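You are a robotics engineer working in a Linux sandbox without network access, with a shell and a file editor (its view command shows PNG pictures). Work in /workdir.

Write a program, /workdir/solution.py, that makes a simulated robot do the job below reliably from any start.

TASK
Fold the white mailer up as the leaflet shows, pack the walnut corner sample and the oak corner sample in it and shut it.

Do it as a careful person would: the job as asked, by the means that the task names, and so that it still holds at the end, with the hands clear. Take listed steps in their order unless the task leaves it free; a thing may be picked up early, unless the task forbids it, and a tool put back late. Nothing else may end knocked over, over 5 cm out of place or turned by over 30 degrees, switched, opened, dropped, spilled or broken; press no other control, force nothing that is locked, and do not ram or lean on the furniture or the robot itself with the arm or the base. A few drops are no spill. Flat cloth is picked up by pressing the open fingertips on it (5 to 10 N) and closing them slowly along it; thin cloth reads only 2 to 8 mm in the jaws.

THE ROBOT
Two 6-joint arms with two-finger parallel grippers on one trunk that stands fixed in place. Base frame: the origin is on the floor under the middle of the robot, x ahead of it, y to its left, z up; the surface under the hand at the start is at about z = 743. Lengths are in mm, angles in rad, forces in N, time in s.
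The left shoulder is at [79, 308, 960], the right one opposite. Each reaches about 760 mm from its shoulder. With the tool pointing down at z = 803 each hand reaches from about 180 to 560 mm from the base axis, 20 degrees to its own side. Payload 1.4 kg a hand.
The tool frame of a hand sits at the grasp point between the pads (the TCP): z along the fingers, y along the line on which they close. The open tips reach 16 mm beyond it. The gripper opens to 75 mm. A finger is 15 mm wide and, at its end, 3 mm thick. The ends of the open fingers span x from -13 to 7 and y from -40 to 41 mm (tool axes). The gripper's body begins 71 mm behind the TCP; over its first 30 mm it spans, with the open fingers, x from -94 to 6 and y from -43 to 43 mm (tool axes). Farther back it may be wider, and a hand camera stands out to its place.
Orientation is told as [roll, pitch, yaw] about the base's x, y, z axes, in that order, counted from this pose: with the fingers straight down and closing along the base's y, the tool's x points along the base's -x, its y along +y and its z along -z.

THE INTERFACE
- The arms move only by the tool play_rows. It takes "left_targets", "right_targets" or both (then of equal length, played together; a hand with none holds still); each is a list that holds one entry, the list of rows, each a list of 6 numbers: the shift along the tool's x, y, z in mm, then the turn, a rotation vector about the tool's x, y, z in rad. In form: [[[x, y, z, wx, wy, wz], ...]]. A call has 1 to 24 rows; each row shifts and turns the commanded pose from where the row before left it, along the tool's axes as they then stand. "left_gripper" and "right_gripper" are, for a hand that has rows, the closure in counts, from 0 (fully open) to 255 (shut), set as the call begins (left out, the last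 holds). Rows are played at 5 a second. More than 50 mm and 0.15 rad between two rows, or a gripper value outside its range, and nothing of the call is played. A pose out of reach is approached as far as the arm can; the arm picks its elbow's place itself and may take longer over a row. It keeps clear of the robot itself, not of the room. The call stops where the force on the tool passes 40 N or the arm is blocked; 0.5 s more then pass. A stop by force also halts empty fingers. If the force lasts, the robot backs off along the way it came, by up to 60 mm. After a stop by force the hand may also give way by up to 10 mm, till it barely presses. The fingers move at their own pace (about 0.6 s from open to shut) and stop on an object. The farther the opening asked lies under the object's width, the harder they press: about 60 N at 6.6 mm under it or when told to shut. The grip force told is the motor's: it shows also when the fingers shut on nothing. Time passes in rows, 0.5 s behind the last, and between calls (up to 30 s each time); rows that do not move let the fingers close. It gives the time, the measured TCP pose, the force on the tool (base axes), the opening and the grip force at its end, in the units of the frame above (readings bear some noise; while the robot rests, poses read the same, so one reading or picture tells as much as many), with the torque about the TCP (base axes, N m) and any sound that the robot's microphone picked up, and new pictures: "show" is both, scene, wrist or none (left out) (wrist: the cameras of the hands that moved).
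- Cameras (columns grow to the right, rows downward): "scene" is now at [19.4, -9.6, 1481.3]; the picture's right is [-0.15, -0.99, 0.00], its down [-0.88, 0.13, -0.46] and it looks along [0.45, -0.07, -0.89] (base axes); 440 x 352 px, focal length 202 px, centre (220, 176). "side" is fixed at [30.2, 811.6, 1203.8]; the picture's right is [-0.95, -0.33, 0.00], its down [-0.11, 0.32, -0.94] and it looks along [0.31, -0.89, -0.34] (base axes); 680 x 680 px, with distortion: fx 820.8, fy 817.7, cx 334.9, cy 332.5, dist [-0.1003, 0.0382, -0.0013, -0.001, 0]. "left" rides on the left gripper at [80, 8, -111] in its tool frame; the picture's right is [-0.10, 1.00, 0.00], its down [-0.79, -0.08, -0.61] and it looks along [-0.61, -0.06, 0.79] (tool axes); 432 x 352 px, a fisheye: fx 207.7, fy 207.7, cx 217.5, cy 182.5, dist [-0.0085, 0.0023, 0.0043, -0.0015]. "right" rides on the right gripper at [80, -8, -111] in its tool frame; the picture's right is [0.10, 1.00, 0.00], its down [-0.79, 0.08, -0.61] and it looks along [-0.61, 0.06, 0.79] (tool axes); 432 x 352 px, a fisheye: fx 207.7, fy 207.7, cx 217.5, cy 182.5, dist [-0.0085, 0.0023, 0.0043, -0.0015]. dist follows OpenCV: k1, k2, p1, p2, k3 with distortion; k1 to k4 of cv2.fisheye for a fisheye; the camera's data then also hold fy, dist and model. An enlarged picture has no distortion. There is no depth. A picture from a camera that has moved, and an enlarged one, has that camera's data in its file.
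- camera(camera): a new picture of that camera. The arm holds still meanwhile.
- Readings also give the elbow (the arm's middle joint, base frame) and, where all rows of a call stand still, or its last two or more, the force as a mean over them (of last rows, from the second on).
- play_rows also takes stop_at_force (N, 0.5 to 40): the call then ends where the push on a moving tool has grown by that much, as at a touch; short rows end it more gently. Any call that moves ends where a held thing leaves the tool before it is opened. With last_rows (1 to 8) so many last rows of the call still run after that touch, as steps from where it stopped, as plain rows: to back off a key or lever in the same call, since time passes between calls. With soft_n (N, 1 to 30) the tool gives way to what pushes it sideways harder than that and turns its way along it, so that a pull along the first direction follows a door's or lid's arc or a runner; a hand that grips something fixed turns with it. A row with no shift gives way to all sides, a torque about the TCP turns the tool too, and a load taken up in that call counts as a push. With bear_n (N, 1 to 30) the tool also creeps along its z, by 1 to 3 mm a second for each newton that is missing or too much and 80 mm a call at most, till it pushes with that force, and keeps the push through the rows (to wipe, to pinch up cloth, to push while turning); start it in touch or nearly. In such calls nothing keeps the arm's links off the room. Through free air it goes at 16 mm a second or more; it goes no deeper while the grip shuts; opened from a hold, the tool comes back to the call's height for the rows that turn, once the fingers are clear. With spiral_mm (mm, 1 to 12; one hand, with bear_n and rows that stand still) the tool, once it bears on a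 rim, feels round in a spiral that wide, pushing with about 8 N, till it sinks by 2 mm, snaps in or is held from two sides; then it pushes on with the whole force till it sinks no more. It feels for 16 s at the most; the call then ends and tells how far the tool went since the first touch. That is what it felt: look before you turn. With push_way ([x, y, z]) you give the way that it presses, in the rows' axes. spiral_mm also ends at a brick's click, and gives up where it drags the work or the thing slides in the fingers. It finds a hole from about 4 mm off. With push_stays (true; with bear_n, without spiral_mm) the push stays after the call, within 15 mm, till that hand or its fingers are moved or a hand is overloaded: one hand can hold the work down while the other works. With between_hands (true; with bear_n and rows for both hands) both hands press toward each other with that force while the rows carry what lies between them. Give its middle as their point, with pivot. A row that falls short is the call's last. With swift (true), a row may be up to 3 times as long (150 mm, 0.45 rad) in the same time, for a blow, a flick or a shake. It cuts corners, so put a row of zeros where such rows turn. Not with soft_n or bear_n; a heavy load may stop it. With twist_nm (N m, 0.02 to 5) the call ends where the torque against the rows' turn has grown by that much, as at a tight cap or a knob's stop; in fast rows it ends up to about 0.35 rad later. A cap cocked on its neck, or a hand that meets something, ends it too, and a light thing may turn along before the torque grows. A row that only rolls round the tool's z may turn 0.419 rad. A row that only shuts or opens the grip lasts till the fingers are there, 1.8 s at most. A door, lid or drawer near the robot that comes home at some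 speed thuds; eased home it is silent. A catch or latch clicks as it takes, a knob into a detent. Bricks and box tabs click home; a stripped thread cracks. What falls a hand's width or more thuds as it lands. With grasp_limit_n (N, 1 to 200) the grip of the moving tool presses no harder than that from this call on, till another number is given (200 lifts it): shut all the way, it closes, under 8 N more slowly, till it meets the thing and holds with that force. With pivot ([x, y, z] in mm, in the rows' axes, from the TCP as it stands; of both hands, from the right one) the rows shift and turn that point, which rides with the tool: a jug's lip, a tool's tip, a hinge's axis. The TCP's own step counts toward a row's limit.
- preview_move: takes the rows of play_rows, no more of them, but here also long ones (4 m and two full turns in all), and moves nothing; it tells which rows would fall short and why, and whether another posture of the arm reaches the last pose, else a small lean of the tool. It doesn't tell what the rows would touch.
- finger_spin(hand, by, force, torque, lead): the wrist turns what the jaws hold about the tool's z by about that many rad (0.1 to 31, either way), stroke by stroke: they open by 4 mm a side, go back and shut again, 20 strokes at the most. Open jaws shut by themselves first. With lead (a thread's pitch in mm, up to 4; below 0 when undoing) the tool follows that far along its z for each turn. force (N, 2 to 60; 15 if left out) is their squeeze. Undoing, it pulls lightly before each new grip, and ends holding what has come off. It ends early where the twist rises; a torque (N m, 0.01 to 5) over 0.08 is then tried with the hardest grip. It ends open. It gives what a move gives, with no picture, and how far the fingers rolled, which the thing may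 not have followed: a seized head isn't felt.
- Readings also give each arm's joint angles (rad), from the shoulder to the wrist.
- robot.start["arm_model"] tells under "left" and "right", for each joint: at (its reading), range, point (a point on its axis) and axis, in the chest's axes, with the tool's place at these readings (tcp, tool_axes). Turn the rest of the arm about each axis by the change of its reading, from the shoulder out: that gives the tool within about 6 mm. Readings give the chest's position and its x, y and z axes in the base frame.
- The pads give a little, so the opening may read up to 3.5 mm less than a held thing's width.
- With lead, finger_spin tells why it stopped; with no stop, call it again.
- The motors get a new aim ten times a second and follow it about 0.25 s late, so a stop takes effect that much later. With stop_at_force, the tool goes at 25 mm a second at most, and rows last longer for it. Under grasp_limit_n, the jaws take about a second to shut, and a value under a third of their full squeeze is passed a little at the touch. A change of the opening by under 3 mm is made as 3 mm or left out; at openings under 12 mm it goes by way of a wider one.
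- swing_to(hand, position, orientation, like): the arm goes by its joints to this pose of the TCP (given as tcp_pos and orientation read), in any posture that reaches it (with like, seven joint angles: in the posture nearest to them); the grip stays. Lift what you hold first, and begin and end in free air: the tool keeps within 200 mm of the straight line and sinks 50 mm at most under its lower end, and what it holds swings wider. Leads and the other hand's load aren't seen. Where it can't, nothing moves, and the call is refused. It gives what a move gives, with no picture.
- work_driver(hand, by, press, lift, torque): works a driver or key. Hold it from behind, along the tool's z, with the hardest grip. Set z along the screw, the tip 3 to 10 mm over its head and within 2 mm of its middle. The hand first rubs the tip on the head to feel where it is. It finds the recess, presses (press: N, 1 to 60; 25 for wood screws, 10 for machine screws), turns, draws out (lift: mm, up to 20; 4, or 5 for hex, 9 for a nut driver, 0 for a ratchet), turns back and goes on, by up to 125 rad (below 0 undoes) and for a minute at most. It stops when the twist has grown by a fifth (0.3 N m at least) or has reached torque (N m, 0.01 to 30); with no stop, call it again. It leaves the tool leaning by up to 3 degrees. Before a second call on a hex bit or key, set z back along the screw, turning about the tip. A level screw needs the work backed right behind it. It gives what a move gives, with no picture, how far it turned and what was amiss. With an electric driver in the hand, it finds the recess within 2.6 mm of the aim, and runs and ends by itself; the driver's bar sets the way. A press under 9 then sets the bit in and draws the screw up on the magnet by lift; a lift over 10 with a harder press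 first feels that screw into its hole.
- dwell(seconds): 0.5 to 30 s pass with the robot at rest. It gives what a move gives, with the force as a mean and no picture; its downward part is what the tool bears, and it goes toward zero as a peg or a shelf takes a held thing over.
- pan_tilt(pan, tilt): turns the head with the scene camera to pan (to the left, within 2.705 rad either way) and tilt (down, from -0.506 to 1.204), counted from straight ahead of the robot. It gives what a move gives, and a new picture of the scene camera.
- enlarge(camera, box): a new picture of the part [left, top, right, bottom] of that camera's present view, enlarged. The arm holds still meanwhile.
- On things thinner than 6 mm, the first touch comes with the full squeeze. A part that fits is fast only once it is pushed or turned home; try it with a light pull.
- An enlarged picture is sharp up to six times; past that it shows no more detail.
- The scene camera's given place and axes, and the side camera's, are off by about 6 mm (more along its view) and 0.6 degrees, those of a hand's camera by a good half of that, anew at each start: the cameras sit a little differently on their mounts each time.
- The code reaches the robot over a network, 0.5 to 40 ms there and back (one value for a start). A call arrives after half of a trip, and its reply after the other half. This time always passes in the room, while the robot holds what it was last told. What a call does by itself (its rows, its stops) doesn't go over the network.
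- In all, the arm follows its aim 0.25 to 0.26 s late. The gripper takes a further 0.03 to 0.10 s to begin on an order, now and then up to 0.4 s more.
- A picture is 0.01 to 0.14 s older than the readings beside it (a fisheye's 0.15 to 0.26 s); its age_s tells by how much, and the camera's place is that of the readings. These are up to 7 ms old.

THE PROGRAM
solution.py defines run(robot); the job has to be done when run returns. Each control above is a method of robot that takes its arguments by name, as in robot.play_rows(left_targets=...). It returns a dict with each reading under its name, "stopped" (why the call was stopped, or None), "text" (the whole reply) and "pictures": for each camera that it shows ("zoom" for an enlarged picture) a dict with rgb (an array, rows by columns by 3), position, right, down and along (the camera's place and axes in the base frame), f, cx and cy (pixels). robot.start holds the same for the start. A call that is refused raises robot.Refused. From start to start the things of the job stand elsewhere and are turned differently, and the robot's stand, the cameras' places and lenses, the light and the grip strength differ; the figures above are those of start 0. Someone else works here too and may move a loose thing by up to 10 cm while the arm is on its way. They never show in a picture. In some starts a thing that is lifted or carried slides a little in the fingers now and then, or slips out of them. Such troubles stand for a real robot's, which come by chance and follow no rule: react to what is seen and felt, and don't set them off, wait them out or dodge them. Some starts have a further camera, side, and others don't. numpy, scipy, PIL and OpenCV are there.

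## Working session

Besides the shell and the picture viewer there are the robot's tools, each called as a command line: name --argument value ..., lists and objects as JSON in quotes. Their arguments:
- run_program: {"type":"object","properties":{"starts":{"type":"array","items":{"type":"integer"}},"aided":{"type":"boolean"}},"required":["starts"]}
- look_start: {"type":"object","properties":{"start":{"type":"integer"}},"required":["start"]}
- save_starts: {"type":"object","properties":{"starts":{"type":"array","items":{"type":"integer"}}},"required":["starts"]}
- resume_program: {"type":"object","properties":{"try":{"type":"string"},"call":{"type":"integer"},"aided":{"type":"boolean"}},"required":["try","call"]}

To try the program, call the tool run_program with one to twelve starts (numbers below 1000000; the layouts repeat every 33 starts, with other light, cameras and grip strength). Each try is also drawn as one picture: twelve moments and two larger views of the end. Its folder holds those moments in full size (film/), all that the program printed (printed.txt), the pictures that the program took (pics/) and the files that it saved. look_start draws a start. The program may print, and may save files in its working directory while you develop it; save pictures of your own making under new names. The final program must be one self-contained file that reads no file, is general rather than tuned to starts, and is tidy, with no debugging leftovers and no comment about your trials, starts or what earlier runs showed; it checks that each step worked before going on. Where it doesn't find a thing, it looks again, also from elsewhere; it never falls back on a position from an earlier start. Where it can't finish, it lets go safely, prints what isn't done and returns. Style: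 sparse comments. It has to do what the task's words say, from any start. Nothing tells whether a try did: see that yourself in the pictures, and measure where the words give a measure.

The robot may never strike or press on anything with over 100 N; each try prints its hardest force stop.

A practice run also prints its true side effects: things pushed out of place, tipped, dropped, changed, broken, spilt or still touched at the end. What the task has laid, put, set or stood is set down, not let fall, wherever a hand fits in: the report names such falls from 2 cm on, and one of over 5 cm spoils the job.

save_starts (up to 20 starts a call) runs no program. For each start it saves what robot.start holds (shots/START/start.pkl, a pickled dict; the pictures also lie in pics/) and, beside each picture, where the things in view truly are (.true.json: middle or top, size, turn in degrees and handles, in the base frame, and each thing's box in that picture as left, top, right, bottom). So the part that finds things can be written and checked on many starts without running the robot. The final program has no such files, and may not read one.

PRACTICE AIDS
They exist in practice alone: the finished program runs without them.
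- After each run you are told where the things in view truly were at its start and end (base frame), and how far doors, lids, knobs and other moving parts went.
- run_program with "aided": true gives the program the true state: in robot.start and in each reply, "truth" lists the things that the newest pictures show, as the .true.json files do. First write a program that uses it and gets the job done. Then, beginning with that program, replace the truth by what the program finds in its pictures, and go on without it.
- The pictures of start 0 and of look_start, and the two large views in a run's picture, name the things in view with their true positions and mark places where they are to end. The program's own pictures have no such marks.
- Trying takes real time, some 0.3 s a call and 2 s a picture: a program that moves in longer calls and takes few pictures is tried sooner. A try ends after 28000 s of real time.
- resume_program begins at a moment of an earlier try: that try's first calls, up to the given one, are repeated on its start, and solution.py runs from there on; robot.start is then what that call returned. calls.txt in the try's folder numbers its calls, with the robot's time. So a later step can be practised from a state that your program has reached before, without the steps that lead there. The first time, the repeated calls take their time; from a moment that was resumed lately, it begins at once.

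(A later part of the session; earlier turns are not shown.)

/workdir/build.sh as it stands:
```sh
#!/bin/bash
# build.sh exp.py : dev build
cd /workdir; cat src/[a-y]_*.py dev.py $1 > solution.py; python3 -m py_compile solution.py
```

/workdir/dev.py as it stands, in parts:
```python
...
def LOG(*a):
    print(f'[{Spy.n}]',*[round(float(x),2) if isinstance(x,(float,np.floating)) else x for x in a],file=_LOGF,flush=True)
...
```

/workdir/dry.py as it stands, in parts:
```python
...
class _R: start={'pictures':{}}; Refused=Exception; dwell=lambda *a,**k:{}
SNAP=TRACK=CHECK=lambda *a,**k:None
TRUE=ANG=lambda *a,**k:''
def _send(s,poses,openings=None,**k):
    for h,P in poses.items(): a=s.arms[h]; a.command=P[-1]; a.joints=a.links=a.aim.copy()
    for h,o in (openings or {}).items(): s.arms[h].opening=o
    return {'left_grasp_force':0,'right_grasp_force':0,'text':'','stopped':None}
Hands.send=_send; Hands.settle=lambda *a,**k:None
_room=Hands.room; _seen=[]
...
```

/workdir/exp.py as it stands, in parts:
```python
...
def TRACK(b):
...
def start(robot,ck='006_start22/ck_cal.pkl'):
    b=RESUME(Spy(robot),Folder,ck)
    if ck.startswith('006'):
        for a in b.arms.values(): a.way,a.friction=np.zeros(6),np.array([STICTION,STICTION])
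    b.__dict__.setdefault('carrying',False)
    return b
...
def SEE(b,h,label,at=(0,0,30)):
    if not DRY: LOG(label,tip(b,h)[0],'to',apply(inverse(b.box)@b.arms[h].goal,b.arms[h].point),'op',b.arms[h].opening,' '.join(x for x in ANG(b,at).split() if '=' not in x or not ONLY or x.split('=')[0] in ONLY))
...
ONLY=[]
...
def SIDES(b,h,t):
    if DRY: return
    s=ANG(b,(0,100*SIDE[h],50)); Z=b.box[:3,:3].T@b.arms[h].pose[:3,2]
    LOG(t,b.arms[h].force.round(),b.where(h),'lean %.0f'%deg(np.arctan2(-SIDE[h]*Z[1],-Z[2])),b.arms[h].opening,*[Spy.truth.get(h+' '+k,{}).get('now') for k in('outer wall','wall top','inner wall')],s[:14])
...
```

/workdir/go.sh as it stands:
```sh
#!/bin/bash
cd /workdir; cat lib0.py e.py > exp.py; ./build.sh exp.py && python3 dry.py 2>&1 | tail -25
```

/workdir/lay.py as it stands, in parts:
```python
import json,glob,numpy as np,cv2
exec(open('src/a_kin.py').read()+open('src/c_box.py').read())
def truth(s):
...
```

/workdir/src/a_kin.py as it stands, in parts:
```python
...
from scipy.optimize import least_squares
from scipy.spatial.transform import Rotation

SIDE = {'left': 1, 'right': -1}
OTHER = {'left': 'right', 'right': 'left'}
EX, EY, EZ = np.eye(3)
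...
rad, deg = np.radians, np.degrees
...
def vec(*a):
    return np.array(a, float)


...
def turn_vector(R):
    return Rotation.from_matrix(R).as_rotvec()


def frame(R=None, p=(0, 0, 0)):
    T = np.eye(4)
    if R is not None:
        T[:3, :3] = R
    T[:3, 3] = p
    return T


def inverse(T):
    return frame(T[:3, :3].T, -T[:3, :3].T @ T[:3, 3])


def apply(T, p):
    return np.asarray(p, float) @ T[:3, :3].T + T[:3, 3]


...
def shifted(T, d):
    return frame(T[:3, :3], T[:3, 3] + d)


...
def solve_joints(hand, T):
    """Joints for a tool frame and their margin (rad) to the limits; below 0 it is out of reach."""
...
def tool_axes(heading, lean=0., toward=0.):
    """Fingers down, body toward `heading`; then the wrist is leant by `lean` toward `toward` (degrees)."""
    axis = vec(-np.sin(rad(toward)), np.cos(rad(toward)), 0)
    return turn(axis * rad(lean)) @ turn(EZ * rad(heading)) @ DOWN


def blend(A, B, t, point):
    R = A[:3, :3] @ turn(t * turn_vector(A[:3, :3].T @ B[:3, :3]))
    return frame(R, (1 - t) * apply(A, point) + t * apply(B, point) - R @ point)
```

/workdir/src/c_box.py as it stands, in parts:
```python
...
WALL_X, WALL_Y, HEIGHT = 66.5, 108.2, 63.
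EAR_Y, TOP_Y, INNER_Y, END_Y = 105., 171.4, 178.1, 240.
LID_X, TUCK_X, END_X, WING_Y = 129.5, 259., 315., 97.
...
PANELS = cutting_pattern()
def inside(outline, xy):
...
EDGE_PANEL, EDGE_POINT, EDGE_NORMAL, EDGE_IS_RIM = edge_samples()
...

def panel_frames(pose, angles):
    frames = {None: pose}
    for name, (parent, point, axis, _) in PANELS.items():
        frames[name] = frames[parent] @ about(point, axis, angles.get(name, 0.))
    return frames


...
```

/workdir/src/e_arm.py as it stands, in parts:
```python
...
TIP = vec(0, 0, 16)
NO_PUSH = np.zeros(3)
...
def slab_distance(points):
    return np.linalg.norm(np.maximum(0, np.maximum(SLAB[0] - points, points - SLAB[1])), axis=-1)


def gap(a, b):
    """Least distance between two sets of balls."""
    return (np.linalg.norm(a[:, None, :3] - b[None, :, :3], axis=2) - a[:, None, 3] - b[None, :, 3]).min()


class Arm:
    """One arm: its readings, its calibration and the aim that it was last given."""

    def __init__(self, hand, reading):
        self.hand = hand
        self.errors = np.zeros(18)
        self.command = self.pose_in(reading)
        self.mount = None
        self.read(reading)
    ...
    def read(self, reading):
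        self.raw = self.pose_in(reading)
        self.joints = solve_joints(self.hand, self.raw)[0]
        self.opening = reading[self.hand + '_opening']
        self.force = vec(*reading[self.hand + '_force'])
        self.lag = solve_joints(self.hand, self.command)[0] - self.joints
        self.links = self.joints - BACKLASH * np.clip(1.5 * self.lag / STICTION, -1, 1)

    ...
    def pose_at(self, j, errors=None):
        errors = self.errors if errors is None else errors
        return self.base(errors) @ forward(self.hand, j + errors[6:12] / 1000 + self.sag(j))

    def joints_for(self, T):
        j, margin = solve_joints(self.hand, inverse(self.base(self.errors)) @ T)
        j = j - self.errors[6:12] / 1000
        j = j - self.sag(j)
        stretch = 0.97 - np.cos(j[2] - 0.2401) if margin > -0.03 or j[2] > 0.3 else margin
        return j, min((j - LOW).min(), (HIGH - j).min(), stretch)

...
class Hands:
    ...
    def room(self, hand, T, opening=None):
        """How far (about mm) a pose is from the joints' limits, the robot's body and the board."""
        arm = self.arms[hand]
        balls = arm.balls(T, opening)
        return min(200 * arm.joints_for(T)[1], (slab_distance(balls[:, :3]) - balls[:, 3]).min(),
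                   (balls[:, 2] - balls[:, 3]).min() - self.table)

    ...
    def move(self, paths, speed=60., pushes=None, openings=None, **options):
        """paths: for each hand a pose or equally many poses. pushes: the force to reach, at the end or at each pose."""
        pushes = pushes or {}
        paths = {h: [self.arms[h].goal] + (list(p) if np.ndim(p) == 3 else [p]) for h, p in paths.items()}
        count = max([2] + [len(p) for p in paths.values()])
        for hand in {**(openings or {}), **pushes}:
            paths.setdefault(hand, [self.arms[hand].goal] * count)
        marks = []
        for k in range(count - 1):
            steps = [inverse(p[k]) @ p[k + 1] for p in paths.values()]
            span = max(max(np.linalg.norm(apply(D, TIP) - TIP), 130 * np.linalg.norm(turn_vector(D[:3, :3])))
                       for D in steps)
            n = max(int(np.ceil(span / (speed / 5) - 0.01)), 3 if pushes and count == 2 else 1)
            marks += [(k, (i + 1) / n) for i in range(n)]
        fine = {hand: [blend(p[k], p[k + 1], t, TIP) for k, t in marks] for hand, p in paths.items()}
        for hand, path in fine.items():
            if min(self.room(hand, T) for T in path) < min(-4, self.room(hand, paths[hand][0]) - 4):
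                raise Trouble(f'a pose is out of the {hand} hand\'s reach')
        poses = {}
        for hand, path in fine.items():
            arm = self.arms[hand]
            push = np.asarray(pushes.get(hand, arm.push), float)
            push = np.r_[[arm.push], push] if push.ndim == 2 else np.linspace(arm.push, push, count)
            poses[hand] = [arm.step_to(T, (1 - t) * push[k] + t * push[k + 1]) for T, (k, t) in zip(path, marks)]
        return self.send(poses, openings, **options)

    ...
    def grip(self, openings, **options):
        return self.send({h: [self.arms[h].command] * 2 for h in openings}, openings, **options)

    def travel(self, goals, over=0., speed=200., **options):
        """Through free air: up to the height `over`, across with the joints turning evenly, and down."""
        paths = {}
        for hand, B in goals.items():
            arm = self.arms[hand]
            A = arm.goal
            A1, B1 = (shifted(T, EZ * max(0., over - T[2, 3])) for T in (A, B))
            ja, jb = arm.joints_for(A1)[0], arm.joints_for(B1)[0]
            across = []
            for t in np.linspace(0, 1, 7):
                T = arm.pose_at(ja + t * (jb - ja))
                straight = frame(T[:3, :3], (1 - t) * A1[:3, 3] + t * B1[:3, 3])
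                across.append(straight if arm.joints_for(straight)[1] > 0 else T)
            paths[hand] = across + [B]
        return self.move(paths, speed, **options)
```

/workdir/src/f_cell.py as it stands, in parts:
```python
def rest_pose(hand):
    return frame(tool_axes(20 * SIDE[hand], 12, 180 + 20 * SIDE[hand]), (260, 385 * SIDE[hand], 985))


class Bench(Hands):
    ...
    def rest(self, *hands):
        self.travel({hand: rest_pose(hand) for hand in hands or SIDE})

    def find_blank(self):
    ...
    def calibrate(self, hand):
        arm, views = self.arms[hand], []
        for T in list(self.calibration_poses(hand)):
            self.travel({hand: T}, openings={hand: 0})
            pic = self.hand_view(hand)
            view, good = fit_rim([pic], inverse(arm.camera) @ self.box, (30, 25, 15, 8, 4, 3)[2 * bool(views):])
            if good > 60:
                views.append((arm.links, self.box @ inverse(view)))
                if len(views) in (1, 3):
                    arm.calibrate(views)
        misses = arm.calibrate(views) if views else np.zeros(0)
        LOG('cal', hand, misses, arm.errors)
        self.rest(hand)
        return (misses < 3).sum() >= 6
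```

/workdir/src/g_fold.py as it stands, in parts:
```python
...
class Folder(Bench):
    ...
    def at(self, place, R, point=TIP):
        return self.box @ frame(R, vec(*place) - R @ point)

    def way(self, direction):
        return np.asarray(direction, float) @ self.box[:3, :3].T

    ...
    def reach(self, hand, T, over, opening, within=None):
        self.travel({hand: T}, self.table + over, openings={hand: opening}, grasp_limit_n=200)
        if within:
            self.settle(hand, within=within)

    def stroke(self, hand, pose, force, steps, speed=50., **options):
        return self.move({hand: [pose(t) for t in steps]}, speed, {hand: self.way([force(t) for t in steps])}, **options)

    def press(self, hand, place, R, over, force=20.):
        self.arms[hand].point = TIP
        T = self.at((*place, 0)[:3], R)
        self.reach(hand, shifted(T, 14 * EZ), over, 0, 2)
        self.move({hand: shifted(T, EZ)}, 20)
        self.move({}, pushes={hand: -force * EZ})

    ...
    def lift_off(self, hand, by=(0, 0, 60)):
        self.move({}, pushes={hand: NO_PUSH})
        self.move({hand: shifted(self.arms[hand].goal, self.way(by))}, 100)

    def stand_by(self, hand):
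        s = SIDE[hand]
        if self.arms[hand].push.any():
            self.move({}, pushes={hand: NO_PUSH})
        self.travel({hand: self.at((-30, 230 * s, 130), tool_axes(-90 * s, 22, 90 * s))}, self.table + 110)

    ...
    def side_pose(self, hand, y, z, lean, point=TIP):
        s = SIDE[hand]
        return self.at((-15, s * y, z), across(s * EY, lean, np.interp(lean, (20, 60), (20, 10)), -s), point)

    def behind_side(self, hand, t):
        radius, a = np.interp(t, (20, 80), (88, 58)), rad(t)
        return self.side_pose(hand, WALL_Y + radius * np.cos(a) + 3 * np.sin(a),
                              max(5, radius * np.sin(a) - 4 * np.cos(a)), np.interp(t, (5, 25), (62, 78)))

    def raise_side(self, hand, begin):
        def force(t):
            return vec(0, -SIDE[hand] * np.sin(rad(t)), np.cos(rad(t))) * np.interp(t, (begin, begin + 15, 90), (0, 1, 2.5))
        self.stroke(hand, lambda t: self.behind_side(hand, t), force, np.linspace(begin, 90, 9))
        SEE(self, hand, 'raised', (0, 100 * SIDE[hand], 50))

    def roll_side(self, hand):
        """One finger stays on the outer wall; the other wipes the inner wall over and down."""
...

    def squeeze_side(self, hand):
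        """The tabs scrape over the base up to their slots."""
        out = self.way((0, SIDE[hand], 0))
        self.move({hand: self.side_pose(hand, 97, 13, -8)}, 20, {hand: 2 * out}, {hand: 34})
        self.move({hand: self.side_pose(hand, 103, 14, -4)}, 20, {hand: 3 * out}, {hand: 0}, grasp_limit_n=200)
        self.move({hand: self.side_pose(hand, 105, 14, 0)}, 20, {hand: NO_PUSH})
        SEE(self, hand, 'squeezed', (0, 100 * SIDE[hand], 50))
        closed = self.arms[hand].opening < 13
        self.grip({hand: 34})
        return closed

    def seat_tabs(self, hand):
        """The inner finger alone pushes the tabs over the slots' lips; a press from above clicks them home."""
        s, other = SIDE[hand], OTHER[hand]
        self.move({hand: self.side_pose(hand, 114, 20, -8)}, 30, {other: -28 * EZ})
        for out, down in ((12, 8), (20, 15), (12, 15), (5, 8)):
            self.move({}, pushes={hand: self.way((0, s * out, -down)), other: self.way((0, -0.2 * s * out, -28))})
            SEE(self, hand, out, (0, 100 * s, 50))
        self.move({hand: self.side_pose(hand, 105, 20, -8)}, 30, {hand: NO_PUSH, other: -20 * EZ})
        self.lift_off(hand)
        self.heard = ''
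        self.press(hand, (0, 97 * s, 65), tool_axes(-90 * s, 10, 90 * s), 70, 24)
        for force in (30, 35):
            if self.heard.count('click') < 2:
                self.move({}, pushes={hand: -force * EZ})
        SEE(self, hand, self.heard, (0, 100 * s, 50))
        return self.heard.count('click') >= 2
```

```bash
cd /workdir
python3 - <<'P'
s=open('src/e_arm.py').read()
i=s.index('    def travel(self')
s=s[:i]+'''    def obstacles(self):
        return np.zeros((1, 3))

    def crowding(self, hand, poses, opening, things):
        """How much a path comes too near to the things, the other arm and the arm's own limits."""
        arm, other = self.arms[hand], self.arms[OTHER[hand]]
        skin, beside, total = hand_skin(opening), other.balls(other.goal), 0.
        for T in poses:
            balls = arm.balls(T, opening)
            body = np.r_[np.c_[apply(T, skin), np.zeros(len(skin))], balls[9:]]
            free = (things.query(body[:, :3], distance_upper_bound=60)[0] - body[:, 3]).min()
            total += max(0, 14 - free) ** 2 + max(0, 32 - gap(balls, beside)) ** 2 + 4 * max(0, 4 - self.room(hand, T, opening)) ** 2
        return total

    def travel(self, hand, B, over=0., opening=None, speed=200.):
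        """Through free air: up to the height `over`, across by the clearest of several detours, and down."""
        arm, things = self.arms[hand], cKDTree(self.obstacles())
        A, opening = arm.goal, arm.opening if opening is None else opening
        A1, B1 = (shifted(T, EZ * max(0., over - apply(T, TIP)[2])) for T in (A, B))
        detours = itertools.product((0, -30, -70, 40), SIDE[hand] * vec(0, 60, 140), (0, 40, 100))
        options = []
        for detour in sorted(detours, key=np.linalg.norm):
            A2, B2 = shifted(A1, detour), shifted(B1, detour)
            ja, jb = arm.joints_for(A2)[0], arm.joints_for(B2)[0]
            across = []
            for t in np.linspace(0, 1, 7):
                T = arm.pose_at(ja + t * (jb - ja))
                straight = frame(T[:3, :3], (1 - t) * A2[:3, 3] + t * B2[:3, 3])
                across.append(straight if arm.joints_for(straight)[1] > 0 else T)
            for path in ([A1, *across[1:-1], B1], [A1, *across, B1]):
                cost = self.crowding(hand, divided(path, 18), min(opening, arm.opening), things)
                options.append((cost + 0.3 * np.linalg.norm(detour), path))
            if min(cost for cost, _ in options) < 0.3 * np.linalg.norm(detour) + 10:
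                break
        cost, path = min(options, key=lambda o: o[0])
        if cost > 150: LOG('CROWDED', hand, cost, [f.name for f in traceback.extract_stack()[-4:-1]])
        if span(A, A1) > 1:
            self.move({hand: A1}, speed / 2)
        narrower = {hand: opening} if opening < arm.opening - 3 else None
        self.move({hand: path[1:]}, speed, openings=narrower, grasp_limit_n=200)
        if opening > arm.opening + 3:
            self.grip({hand: opening})
        if span(B1, B) > 1:
            self.move({hand: B}, speed / 2)


'''
s=s.replace('''class Arm:''','''def span(A, B):
    D = inverse(A) @ B
    return max(np.linalg.norm(apply(D, TIP) - TIP), 130 * np.linalg.norm(turn_vector(D[:3, :3])))


def divided(path, step):
    return [blend(A, B, t, TIP) for A, B in zip(path, path[1:])
            for t in np.linspace(0, 1, 2 + int(span(A, B) / step))[1:]]


def hand_skin(opening):
    """Points on the fingers and on the palm, in the tool's axes."""
    points = [(x, y, z) for x in np.linspace(-94, 8, 9) for y in np.linspace(-43, 43, 8) for z in (-69, -86)]
    for back in range(0, 81, 10):
        thick, wide = np.interp(back, (0, 30, 75), (2.3, 7.5, 28)), np.interp(back, (0, 55), (7, 57))
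        points += [(x, s * (opening / 2 + y), 16 - back) for x in np.linspace(-wide, 6, 2 + back // 15)
                   for y in (0, thick) for s in (1, -1)]
    return np.array(points)


class Arm:''')
s=s.replace('''            steps = [inverse(p[k]) @ p[k + 1] for p in paths.values()]
            span = max(max(np.linalg.norm(apply(D, TIP) - TIP), 130 * np.linalg.norm(turn_vector(D[:3, :3])))
                       for D in steps)
            n = max(int(np.ceil(span / (speed / 5) - 0.01))''','''            length = max(span(p[k], p[k + 1]) for p in paths.values())
            n = max(int(np.ceil(length / (speed / 5) - 0.01))''')
s=s.replace("(slab_distance(balls[:, :3]) - balls[:, 3]).min(),","(slab_distance(balls[:, :3]) - balls[:, 3]).min() - 22,")
open('src/e_arm.py','w').write(s)
s=open('src/a_kin.py').read().replace("from scipy.spatial.transform","from scipy.spatial import cKDTree\nfrom scipy.spatial.transform"); open('src/a_kin.py','w').write(s)
s=open('src/c_box.py').read()
s=s.replace('''def panel_frames''','''def face_samples(name, step=6.):
    outline = PANELS[name][3]
    grid = np.array([(x, y, 0) for x in np.arange(-130, END_X, step) for y in np.arange(-END_Y, END_Y, step)])
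    return np.r_[grid[inside(outline, grid)], EDGE_POINT[EDGE_PANEL == name], outline]


FACES = {name: face_samples(name) for name in PANELS}


def panel_frames''');open('src/c_box.py','w').write(s)
s=open('src/f_cell.py').read()
s=s.replace('''        self.travel({hand: rest_pose(hand) for hand in hands or SIDE})
''','''        for hand in hands or SIDE:
            self.travel(hand, rest_pose(hand))

    def obstacles(self):
        if self.box is None:
            return super().obstacles()
        frames = panel_frames(self.box, self.angles)
        return np.concatenate([apply(frames[name], FACES[name]) for name in PANELS])
''').replace("self.travel({hand: T}, openings={hand: 0})","self.travel(hand, T, opening=0)")
open('src/f_cell.py','w').write(s)
s=open('src/g_fold.py').read()
s=s.replace("self.travel({hand: T}, self.table + over, openings={hand: opening}, grasp_limit_n=200)","self.travel(hand, T, self.table + over - 16, opening)")
s=s.replace("self.travel({hand: self.at((-30, 230 * s, 130), tool_axes(-90 * s, 22, 90 * s))}, self.table + 110)","self.travel(hand, self.at((-30, 230 * s, 130), tool_axes(-90 * s, 22, 90 * s)), self.table + 95)")
i=s.index('    def squeeze_side')
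s=s[:i]+'''    def squeeze_side(self, hand):
        """The tabs scrape over the base; tilting the shut jaws then draws them into the slots' mouths."""
        out, top = self.way((0, SIDE[hand], 0)), vec(-13, 0, -18)
        self.move({hand: self.side_pose(hand, 97, 13, -8)}, 20, {hand: 2 * out}, {hand: 34})
        self.move({hand: self.side_pose(hand, 103, 14, -3)}, 20, {hand: 3 * out}, {hand: 0}, grasp_limit_n=200)
        SIDES(self, hand, 'squeezed')
        closed = self.arms[hand].opening < 13
        self.move({hand: self.side_pose(hand, 105, 50, -15, top)}, 20, {hand: -12 * EZ})
        SIDES(self, hand, 'tilted')
        self.move({}, pushes={hand: -5 * EZ})
        self.move({hand: self.side_pose(hand, 105, 20, 0)}, 40, {hand: NO_PUSH}, {hand: 45})
        SIDES(self, hand, 'open')
        self.lift_off(hand)
        return closed

    def click_side(self, hand):
        s, self.heard = SIDE[hand], ''
        self.press(hand, (0, 97 * s, 65), tool_axes(-90 * s, 14, 90 * s), 70, 24)
        for force in (30, 35):
            if self.heard.count('click') < 2:
                self.move({}, pushes={hand: -force * EZ})
        SIDES(self, hand, self.heard)
        return self.heard.count('click') >= 2

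    def spread_ears(self, hand):
        """The jaws pass between the two ears and open, which bends both far over."""
        s, arm = SIDE[hand], self.arms[hand]
        arm.point = vec(6, 0, 0)

        def go(y, opening, speed, push=0.):
            T = self.at((0, s * y, 35), tool_axes(90 * s, 10, 90 * s), arm.point)
            self.move({hand: T}, speed, {hand: self.way((0, -s * push, 0))}, {hand: opening})
            SEE(self, hand, y)
        self.reach(hand, self.at((0, s * 140, 35), tool_axes(90 * s, 10, 90 * s), arm.point), 90, 36, 2.5)
        for step in ((85, 36, 50, 3), (70, 55, 30, 3), (52, 75, 30, 2), (70, 75, 20), (85, 55, 15), (130, 40, 15)):
            go(*step)


'''
s=s.replace('''        radius, a = np.interp(t, (20, 80), (88, 58)), rad(t)
        return self.side_pose(hand, WALL_Y + radius * np.cos(a) + 3 * np.sin(a),
                              max(5, radius * np.sin(a) - 4 * np.cos(a)), np.interp(t, (5, 25), (62, 78)))''','''        radius, a = np.interp(t, (0, 15, 80), (88, 50, 54)), rad(t)
        return self.side_pose(hand, WALL_Y + radius * np.cos(a) + 3 * np.sin(a),
                              max(4, radius * np.sin(a) - 6 * np.cos(a)), np.interp(t, (10, 40), (62, 78)))''')
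s=s.replace('''            return vec(0, -SIDE[hand] * np.sin(rad(t)), np.cos(rad(t))) * np.interp(t, (begin, begin + 15, 90), (0, 1, 2.5))
        self.stroke(hand, lambda t: self.behind_side(hand, t), force, np.linspace(begin, 90, 9))''','''            return vec(0, -SIDE[hand] * 2.5, 1.5 * np.cos(rad(t))) * min(1, (t - begin) / 15)
        for t in np.linspace(begin, 90, 7):
            self.stroke(hand, lambda t: self.behind_side(hand, t), force, [t])
            SIDES(self, hand, t)''')
open('src/g_fold.py','w').write(s)
s=open('dry.py').read()
s=s.replace("SNAP=TRACK","LOG=lambda *a:print(*a) if a[0]=='CROWDED' else None\nSNAP=TRACK")
s=s.replace("    for h,P in poses.items(): a=s.arms[h];","""    for h,P in poses.items():
        a=s.arms[h]; B=a.balls(a.pose_at(solve_joints(h,P[-1])[0])); d=(slab_distance(B[:,:3])-B[:,3]).min()
        if d<22: print('CMD slab %.0f'%d,h,[f'{f.name}:{f.lineno}' for f in traceback.extract_stack()[1:-3]])
    for h,P in poses.items(): a=s.arms[h];""")
open('dry.py','w').write(s)
P
cat > e.py <<'E'
def run(robot):
    b=start(robot,'063_start22/ck_281.pkl'); ONLY.extend('front back Router Rtop Rinner Rfe Rbe'.split())
    b.angles.update({'left outer':90,'left top':90,'left inner':90})
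    LOG(b.squeeze_side(L), b.click_side(L))
    b.move({},pushes={R:-5*EZ}); b.lift_off(R,(0,0,40)); b.look()
    b.spread_ears(R); b.lift_off(R); b.lift_off(L,(0,0,20)); b.look()
    b.press(L,(-5,55),across(EY,14,8,-1),95,24)
    b.arms[R].point=TIP; b.reach(R,b.side_pose(R,255,5,62),90,0,2); b.look()
    b.raise_side(R,0); b.look(); SNAP(b,'1raised','scene')
    b.roll_side(R); SNAP(b,'1rolled','scene')
    b.angles.update({'right outer':90,'right top':90,'right inner':90})
    LOG(b.squeeze_side(R)); b.stand_by(L)
    LOG(b.click_side(R))
    b.lift_off(R); b.rest(); b.look(); SNAP(b,'done','scene')
E
time ./go.sh
```

```text
TIGHT ['run:1210', 'spread_ears:1043', 'go:1039'] right joint 16 slab 196 board 84 gap 20 [ 27.  37. 102.  36.  10. 113.] [  0. -73.  18.]
TIGHT ['run:1210', 'spread_ears:1043', 'go:1039'] right joint 8 slab 183 board 84 gap 2 [ 29.  38. 101.  36.  10. 116.] [ -0. -55.  18.]
TIGHT ['run:1210', 'spread_ears:1043', 'go:1039'] right joint 8 slab 183 board 84 gap 2 [ 29.  38. 101.  36.  10. 116.] [ -0. -55.  18.]
TIGHT ['run:1210', 'spread_ears:1043', 'go:1039'] right joint 16 slab 196 board 84 gap 20 [ 27.  37. 102.  36.  10. 113.] [ -0. -73.  18.]
CROWDED left 186.59895909479897 ['run', 'press', 'reach']
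dry ok
real	0m7.478s
user	0m7.069s
sys	0m0.201s
```

```bash
cd /workdir && cat e.py && cat src/g_fold.py && cat go.sh && ls runs | tail -3
```

```text
def run(robot):
    b=start(robot,'063_start22/ck_281.pkl'); ONLY.extend('front back Router Rtop Rinner Rfe Rbe'.split())
    b.angles.update({'left outer':90,'left top':90,'left inner':90})
    LOG(b.squeeze_side(L), b.click_side(L))
    b.move({},pushes={R:-5*EZ}); b.lift_off(R,(0,0,40)); b.look()
    b.spread_ears(R); b.lift_off(R); b.lift_off(L,(0,0,20)); b.look()
    b.press(L,(-5,55),across(EY,14,8,-1),95,24)
    b.arms[R].point=TIP; b.reach(R,b.side_pose(R,255,5,62),90,0,2); b.look()
    b.raise_side(R,0); b.look(); SNAP(b,'1raised','scene')
    b.roll_side(R); SNAP(b,'1rolled','scene')
    b.angles.update({'right outer':90,'right top':90,'right inner':90})
    LOG(b.squeeze_side(R)); b.stand_by(L)
    LOG(b.click_side(R))
    b.lift_off(R); b.rest(); b.look(); SNAP(b,'done','scene')
# Rolling a side: angles of its two creases, the fingers' places on the inner and outer wall, push inward and down.
ROLL = ((3, 18, 17, 36, 3, 2), (15, 30, 17, 34, 5.5, 3), (35, 38, 17, 30, 5, 5), (60, 40, 16, 26, 4, 7),
        (80, 35, 15, 23, 4, 11), (95, 28, 15, 22, 4, 16), (95, 40, 28, 24, 3, 5), (92, 58, 50, 14, 1, 3))


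def crease_moment(width, angle):
    return width * (0.6 + 0.003 * angle)


def outward(panel):
    return np.cross(EZ, PANELS[panel][2])


def across(out, lean, side, flip):
    """Jaws that close along `out`; the wrist leans by `lean` toward `out` and by `side` toward the camera."""
    heading = deg(np.arctan2(out[1], out[0])) + 90 * flip
    return turn(np.cross(EZ, out) * rad(lean)) @ tool_axes(heading, side, heading + 180)


def outer_pad(R, out, opening):
    """The lowest corner of the pad that lies toward `out`, in the tool's axes."""
    return vec(np.clip(-40 * R[2, 0], -6, 6), opening / 2 * np.sign(R[:, 1] @ out), 16)


class Folder(Bench):
    """The single folds. Places and directions are in the axes of the mailer's base."""

    def spot(self, panel, point, angles=None):
        return apply(panel_frames(np.eye(4), {**self.angles, **(angles or {})})[panel], point)

    def at(self, place, R, point=TIP):
        return self.box @ frame(R, vec(*place) - R @ point)

    def way(self, direction):
        return np.asarray(direction, float) @ self.box[:3, :3].T

    def where(self, hand, point=TIP):
        return apply(inverse(self.box) @ self.arms[hand].pose, point)

    def reach(self, hand, T, over, opening, within=None):
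        self.travel(hand, T, self.table + over - 16, opening)
        if within:
            self.settle(hand, within=within)

    def stroke(self, hand, pose, force, steps, speed=50., **options):
        return self.move({hand: [pose(t) for t in steps]}, speed, {hand: self.way([force(t) for t in steps])}, **options)

    def press(self, hand, place, R, over, force=20.):
        self.arms[hand].point = TIP
        T = self.at((*place, 0)[:3], R)
        self.reach(hand, shifted(T, 14 * EZ), over, 0, 2)
        self.move({hand: shifted(T, EZ)}, 20)
        self.move({}, pushes={hand: -force * EZ})

    def hold_base(self, hand):
        s = SIDE[hand]
        self.press(hand, (0, 45 * s), tool_axes(-90 * s, 22, 90 * s), 120)

    def lift_off(self, hand, by=(0, 0, 60)):
        self.move({}, pushes={hand: NO_PUSH})
        self.move({hand: shifted(self.arms[hand].goal, self.way(by))}, 100)

    def stand_by(self, hand):
        s = SIDE[hand]
        if self.arms[hand].push.any():
            self.move({}, pushes={hand: NO_PUSH})
        self.travel(hand, self.at((-30, 230 * s, 130), tool_axes(-90 * s, 22, 90 * s)), self.table + 95)

    def pry(self, hand, panel, edge, flip, side, angle, squeeze=10, weight=18., over=60):
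        """One finger stands behind the crease; the other takes the flat panel by its edge and tips it up."""
        arm, out = self.arms[hand], outward(panel)
        R = across(out, 3, side, flip)
        pad, edge = outer_pad(R, out, 75), vec(*edge, -HALF) + 3.5 * out
        arm.point = pad * (1, 0, 1)
        self.reach(hand, self.at(edge + 8 * EZ, R, pad), over, 75, 1.5)
        self.move({hand: self.at(edge - 1.5 * EZ, R, pad)}, 20)
        self.move({}, pushes={hand: -8 * EZ})
        self.grip({hand: 64})
        heel = pad * (1, -arm.opening / 75, 1)
        arm.point = heel * (1, 0.75, 1)
        self.move({}, pushes={hand: -weight * EZ})
        r = self.grip({hand: 35}, grasp_limit_n=squeeze)
        LOG('pry', self.where(hand, heel * (1, -1, 1)) - edge + 3.5 * out, arm.opening, r[hand + '_grasp_force'])
        if arm.opening < 50:
            return False
        arm.point = heel
        self.move({hand: [self.at(self.where(hand, heel), across(out, -t, side, flip), heel) for t in (0, angle / 2, angle)]}, 35)
        return arm.opening > 42

    def end_pry(self, hand, panel):
        self.grip({hand: 75})
        T = shifted(self.arms[hand].goal, self.way(25 * EZ + 4 * outward(panel)))
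        self.move({hand: [T, shifted(T, 25 * EZ)]}, 60, {hand: [NO_PUSH] * 2})

    def pry_side(self, hand):
        s = SIDE[hand]
        held = self.pry(hand, hand + ' inner', (-10, END_Y * s), -s, 0, 42)
        self.end_pry(hand, hand + ' inner')
        return held

    def pry_front(self):
        held = self.pry('left', 'front', (-129.7, 50), 1, 20, 32, 14, 22)
        self.end_pry('left', 'front')
        return held

    def fold_front(self):
        """A pad lifts the loosened wall by its edge and bends it far over, since it springs back."""
        arm, edge, begin = self.arms['left'], vec(-129.7, 62, -HALF), self.angles['front']

        def pose(t, off=0.):
            place = (self.spot('front', edge, {'front': t}) - 13 * EZ if t < 85 else
                     self.spot('front', edge + 13 * EX, {'front': t}))
            R = across(-EX, np.interp(t, (30, 60, 90, 150), (6, 12, 4, -8)), 18, 1)
            return self.at((place[0] - off, place[1], max(place[2], 0.5)), R, arm.point)

        def force(t):
            return vec(np.interp(t, (10, 30, 60, 85, 140), (9, 7.5, 5, 3.8, 2.5)), 0, np.interp(t, (30, 90, 140), (1, 0, -4)))

        R = across(-EX, 0, 18, 1)
        arm.point = outer_pad(R, -EX, 64)
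        self.reach('left', shifted(pose(begin, 6), 4 * EZ), 70, 64, 2)
        self.move({'left': [pose(begin, 5), pose(begin, -1)]}, 20)
        self.move({}, pushes={'left': self.way(force(begin))})
        self.stroke('left', pose, force, np.linspace(begin, max(begin, 75), 8)[1:], 40)
        SEE(self, 'left', 75)
        arm.point = outer_pad(R, -EX, 25)
        self.stroke('left', pose, force, (84, 92, 100, 110, 120, 130, 140, 148), 40, openings={'left': 25})
        SEE(self, 'left', 'front peak')
        self.robot.dwell(seconds=10)
        self.stroke('left', pose, lambda t: force(t) * (t - 90) / 70, (135, 120, 105, 95), 40)
        self.move({'left': [pose(85), pose(72), pose(65, 6)]}, 15, {'left': [NO_PUSH] * 3})
        self.lift_off('left')

    def pin(self, t, y=None, off=0.):
        """The shut left fingers, lying under the lid while the back wall stands at t."""
        def by(angles, values):
            return np.interp(t, angles, values)
        point = (by((30, 70), (186, 172)), y or by((10, 28), (128, 84)), by((28, 80), (-22, -3)) - off)
        R = tool_axes(by((30, 90), (8, -5)), by((10, 28, 50, 130), (57, 80, 78, 70)), by((30, 90), (98, 85)))
        return self.at(self.spot('back', point, {'back': t}), R, vec(6, 0, 16))

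    def slip_under_lid(self):
        self.arms['left'].point = vec(6, 0, 16)
        self.reach('left', self.pin(11, 175), 120, 0, 3)
        held = self.pry('right', 'back', (126.5, -120), 1, 15, 17, 14, 22, 120)
        SEE(self, 'right', 'pried')
        if held:
            self.move({'left': [self.pin(11), self.pin(14)]}, 50)
        self.end_pry('right', 'back')
        return held

    def push_back(self, begin, end):
        def force(t):
            return vec(-np.sin(rad(t)), 0, np.cos(rad(t))) * np.interp(t - begin, (0, 40), (0.8, 2.4))
        self.stroke('left', self.pin, force, np.linspace(begin, end, 10)[1:])
        SEE(self, 'left', 'back peak')

    def fold_back(self):
        self.hold_base('right')
        self.push_back(14, 88)
        self.move({'left': [self.pin(t) for t in (70, 55, 42)]}, 80, {'left': NO_PUSH})
        self.lift_off('right')
        self.press('right', (-20, -163), tool_axes(0, 35, -90), 90, 24)
        self.look()
        self.push_back(42, 146)
        self.robot.dwell(seconds=10)
        self.move({'left': [self.pin(t) for t in (130, 115, 100, 88)]}, 40, {'left': NO_PUSH})
        self.move({'left': [self.pin(80), self.pin(70)]}, 12)
        self.move({'left': [self.pin(62, 84, 10), self.pin(62, 190, 10)]}, 100)

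    def fold_ear(self, hand, wall):
        s, name, arm = SIDE[hand], f'{hand} {wall} ear', self.arms[hand]
        arm.point = vec(-7, 0, 16)

        def pose(t, off=0.):
            place = self.spot(name, (96 if wall == 'back' else -96, 155 * s, -4 - off), {name: t})
            return self.at(place, tool_axes(-95 * s, np.interp(t, (20, 80), (48, 42)), 95 * s), arm.point)

        def force(t):
            return panel_frames(np.eye(4), {**self.angles, name: t})[name][:3, 2] * crease_moment(57, t) / 50

        begin = self.angles.get(name, 0)
        self.reach(hand, shifted(pose(begin, 16), self.way((0, 25 * s, 50))), 130, 0)
        self.move({hand: pose(begin, 16)}, 80)
        self.stroke(hand, pose, force, [*np.linspace(begin, 150, 10), 135, 115, 100])
        self.move({hand: [pose(85), pose(70)]}, 15, {hand: [NO_PUSH] * 2})
        self.move({hand: shifted(pose(70, 10), 70 * EZ)}, 100)

    def clamp_ears(self, hand):
        """The jaws draw the two ears of one side together and down, which holds both walls upright."""
        s, arm = SIDE[hand], self.arms[hand]
        corners = np.array([self.spot(f'{hand} {wall} ear', (x, 150 * s, 0)) for wall, x in (('front', -121), ('back', 121))])
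        y, z, R = corners[:, 1].mean(), corners[:, 2].max(), tool_axes(90 * s, 52, 90 * s)
        arm.point = vec(-22, 0, -6)
        self.reach(hand, self.at((0, y, z + 14), R, arm.point), 130, 75, 2.5)
        self.move({hand: self.at((0, y, z - 3), R, arm.point)}, 20, {hand: -3 * EZ})
        SEE(self, hand, 'on')
        for opening, y in ((62, 112), (50, 105), (40, 98), (32, 92), (30, 86)):
            self.move({hand: self.at((0, y * s, min(z, 42 + opening / 3)), R, arm.point)}, 20, {hand: -8 * EZ}, {hand: opening})
            SEE(self, hand, opening, (20, 0, 30))
        self.move({}, pushes={hand: -22 * EZ})

    def side_pose(self, hand, y, z, lean, point=TIP):
        s = SIDE[hand]
        return self.at((-15, s * y, z), across(s * EY, lean, np.interp(lean, (20, 60), (20, 10)), -s), point)

    def behind_side(self, hand, t):
        radius, a = np.interp(t, (0, 15, 80), (88, 50, 54)), rad(t)
        return self.side_pose(hand, WALL_Y + radius * np.cos(a) + 3 * np.sin(a),
                              max(4, radius * np.sin(a) - 6 * np.cos(a)), np.interp(t, (10, 40), (62, 78)))

    def raise_side(self, hand, begin):
        def force(t):
            return vec(0, -SIDE[hand] * 2.5, 1.5 * np.cos(rad(t))) * min(1, (t - begin) / 15)
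        for t in np.linspace(begin, 90, 7):
            self.stroke(hand, lambda t: self.behind_side(hand, t), force, [t])
            SIDES(self, hand, t)
        SEE(self, hand, 'raised', (0, 100 * SIDE[hand], 50))

    def roll_side(self, hand):
        """One finger stays on the outer wall; the other wipes the inner wall over and down."""
        s, arm = SIDE[hand], self.arms[hand]

        def jaws(top, inner, along, height):
            angles = {hand + ' outer': 90, hand + ' top': top, hand + ' inner': inner}
            tips = self.spot(hand + ' inner', (0, s * (INNER_Y + along), -HALF), angles), vec(0, s * (WALL_Y + HALF), height)
            span, middle = tips[0] - tips[1], np.mean(tips, 0)
            return self.side_pose(hand, s * middle[1], middle[2], deg(np.arctan2(span[2], -s * span[1]))), np.linalg.norm(span)

        T, opening = jaws(*ROLL[0][:4])
        self.move({hand: shifted(T, self.way(12 * s * EY))}, 40, {hand: NO_PUSH})
        self.grip({hand: opening})
        for *shape, inward, down in ROLL:
            T, opening = jaws(*shape)
            r = self.move({hand: T}, 35, {hand: self.way((0, -s * inward, -down))}, {hand: opening}, grasp_limit_n=20)
            SEE(self, hand, f'{shape} {opening:.0f} {r[hand+"_grasp_force"]}', (0, 100 * s, 50))

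    def squeeze_side(self, hand):
        """The tabs scrape over the base; tilting the shut jaws then draws them into the slots' mouths."""
        out, top = self.way((0, SIDE[hand], 0)), vec(-13, 0, -18)
        self.move({hand: self.side_pose(hand, 97, 13, -8)}, 20, {hand: 2 * out}, {hand: 34})
        self.move({hand: self.side_pose(hand, 103, 14, -3)}, 20, {hand: 3 * out}, {hand: 0}, grasp_limit_n=200)
        SIDES(self, hand, 'squeezed')
        closed = self.arms[hand].opening < 13
        self.move({hand: self.side_pose(hand, 105, 50, -15, top)}, 20, {hand: -12 * EZ})
        SIDES(self, hand, 'tilted')
        self.move({}, pushes={hand: -5 * EZ})
        self.move({hand: self.side_pose(hand, 105, 20, 0)}, 40, {hand: NO_PUSH}, {hand: 45})
        SIDES(self, hand, 'open')
        self.lift_off(hand)
        return closed

    def click_side(self, hand):
        s, self.heard = SIDE[hand], ''
        self.press(hand, (0, 97 * s, 65), tool_axes(-90 * s, 14, 90 * s), 70, 24)
        for force in (30, 35):
            if self.heard.count('click') < 2:
                self.move({}, pushes={hand: -force * EZ})
        SIDES(self, hand, self.heard)
        return self.heard.count('click') >= 2

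    def spread_ears(self, hand):
        """The jaws pass between the two ears and open, which bends both far over."""
        s, arm = SIDE[hand], self.arms[hand]
        arm.point = vec(6, 0, 0)

        def go(y, opening, speed, push=0.):
            T = self.at((0, s * y, 35), tool_axes(90 * s, 10, 90 * s), arm.point)
            self.move({hand: T}, speed, {hand: self.way((0, -s * push, 0))}, {hand: opening})
            SEE(self, hand, y)
        self.reach(hand, self.at((0, s * 140, 35), tool_axes(90 * s, 10, 90 * s), arm.point), 90, 36, 2.5)
        for step in ((85, 36, 50, 3), (70, 55, 30, 3), (52, 75, 30, 2), (70, 75, 20), (85, 55, 15), (130, 40, 15)):
            go(*step)


#!/bin/bash
cd /workdir; cat lib0.py e.py > exp.py; ./build.sh exp.py && python3 dry.py 2>&1 | tail -25
077_start22
078_start22
079_start22
```

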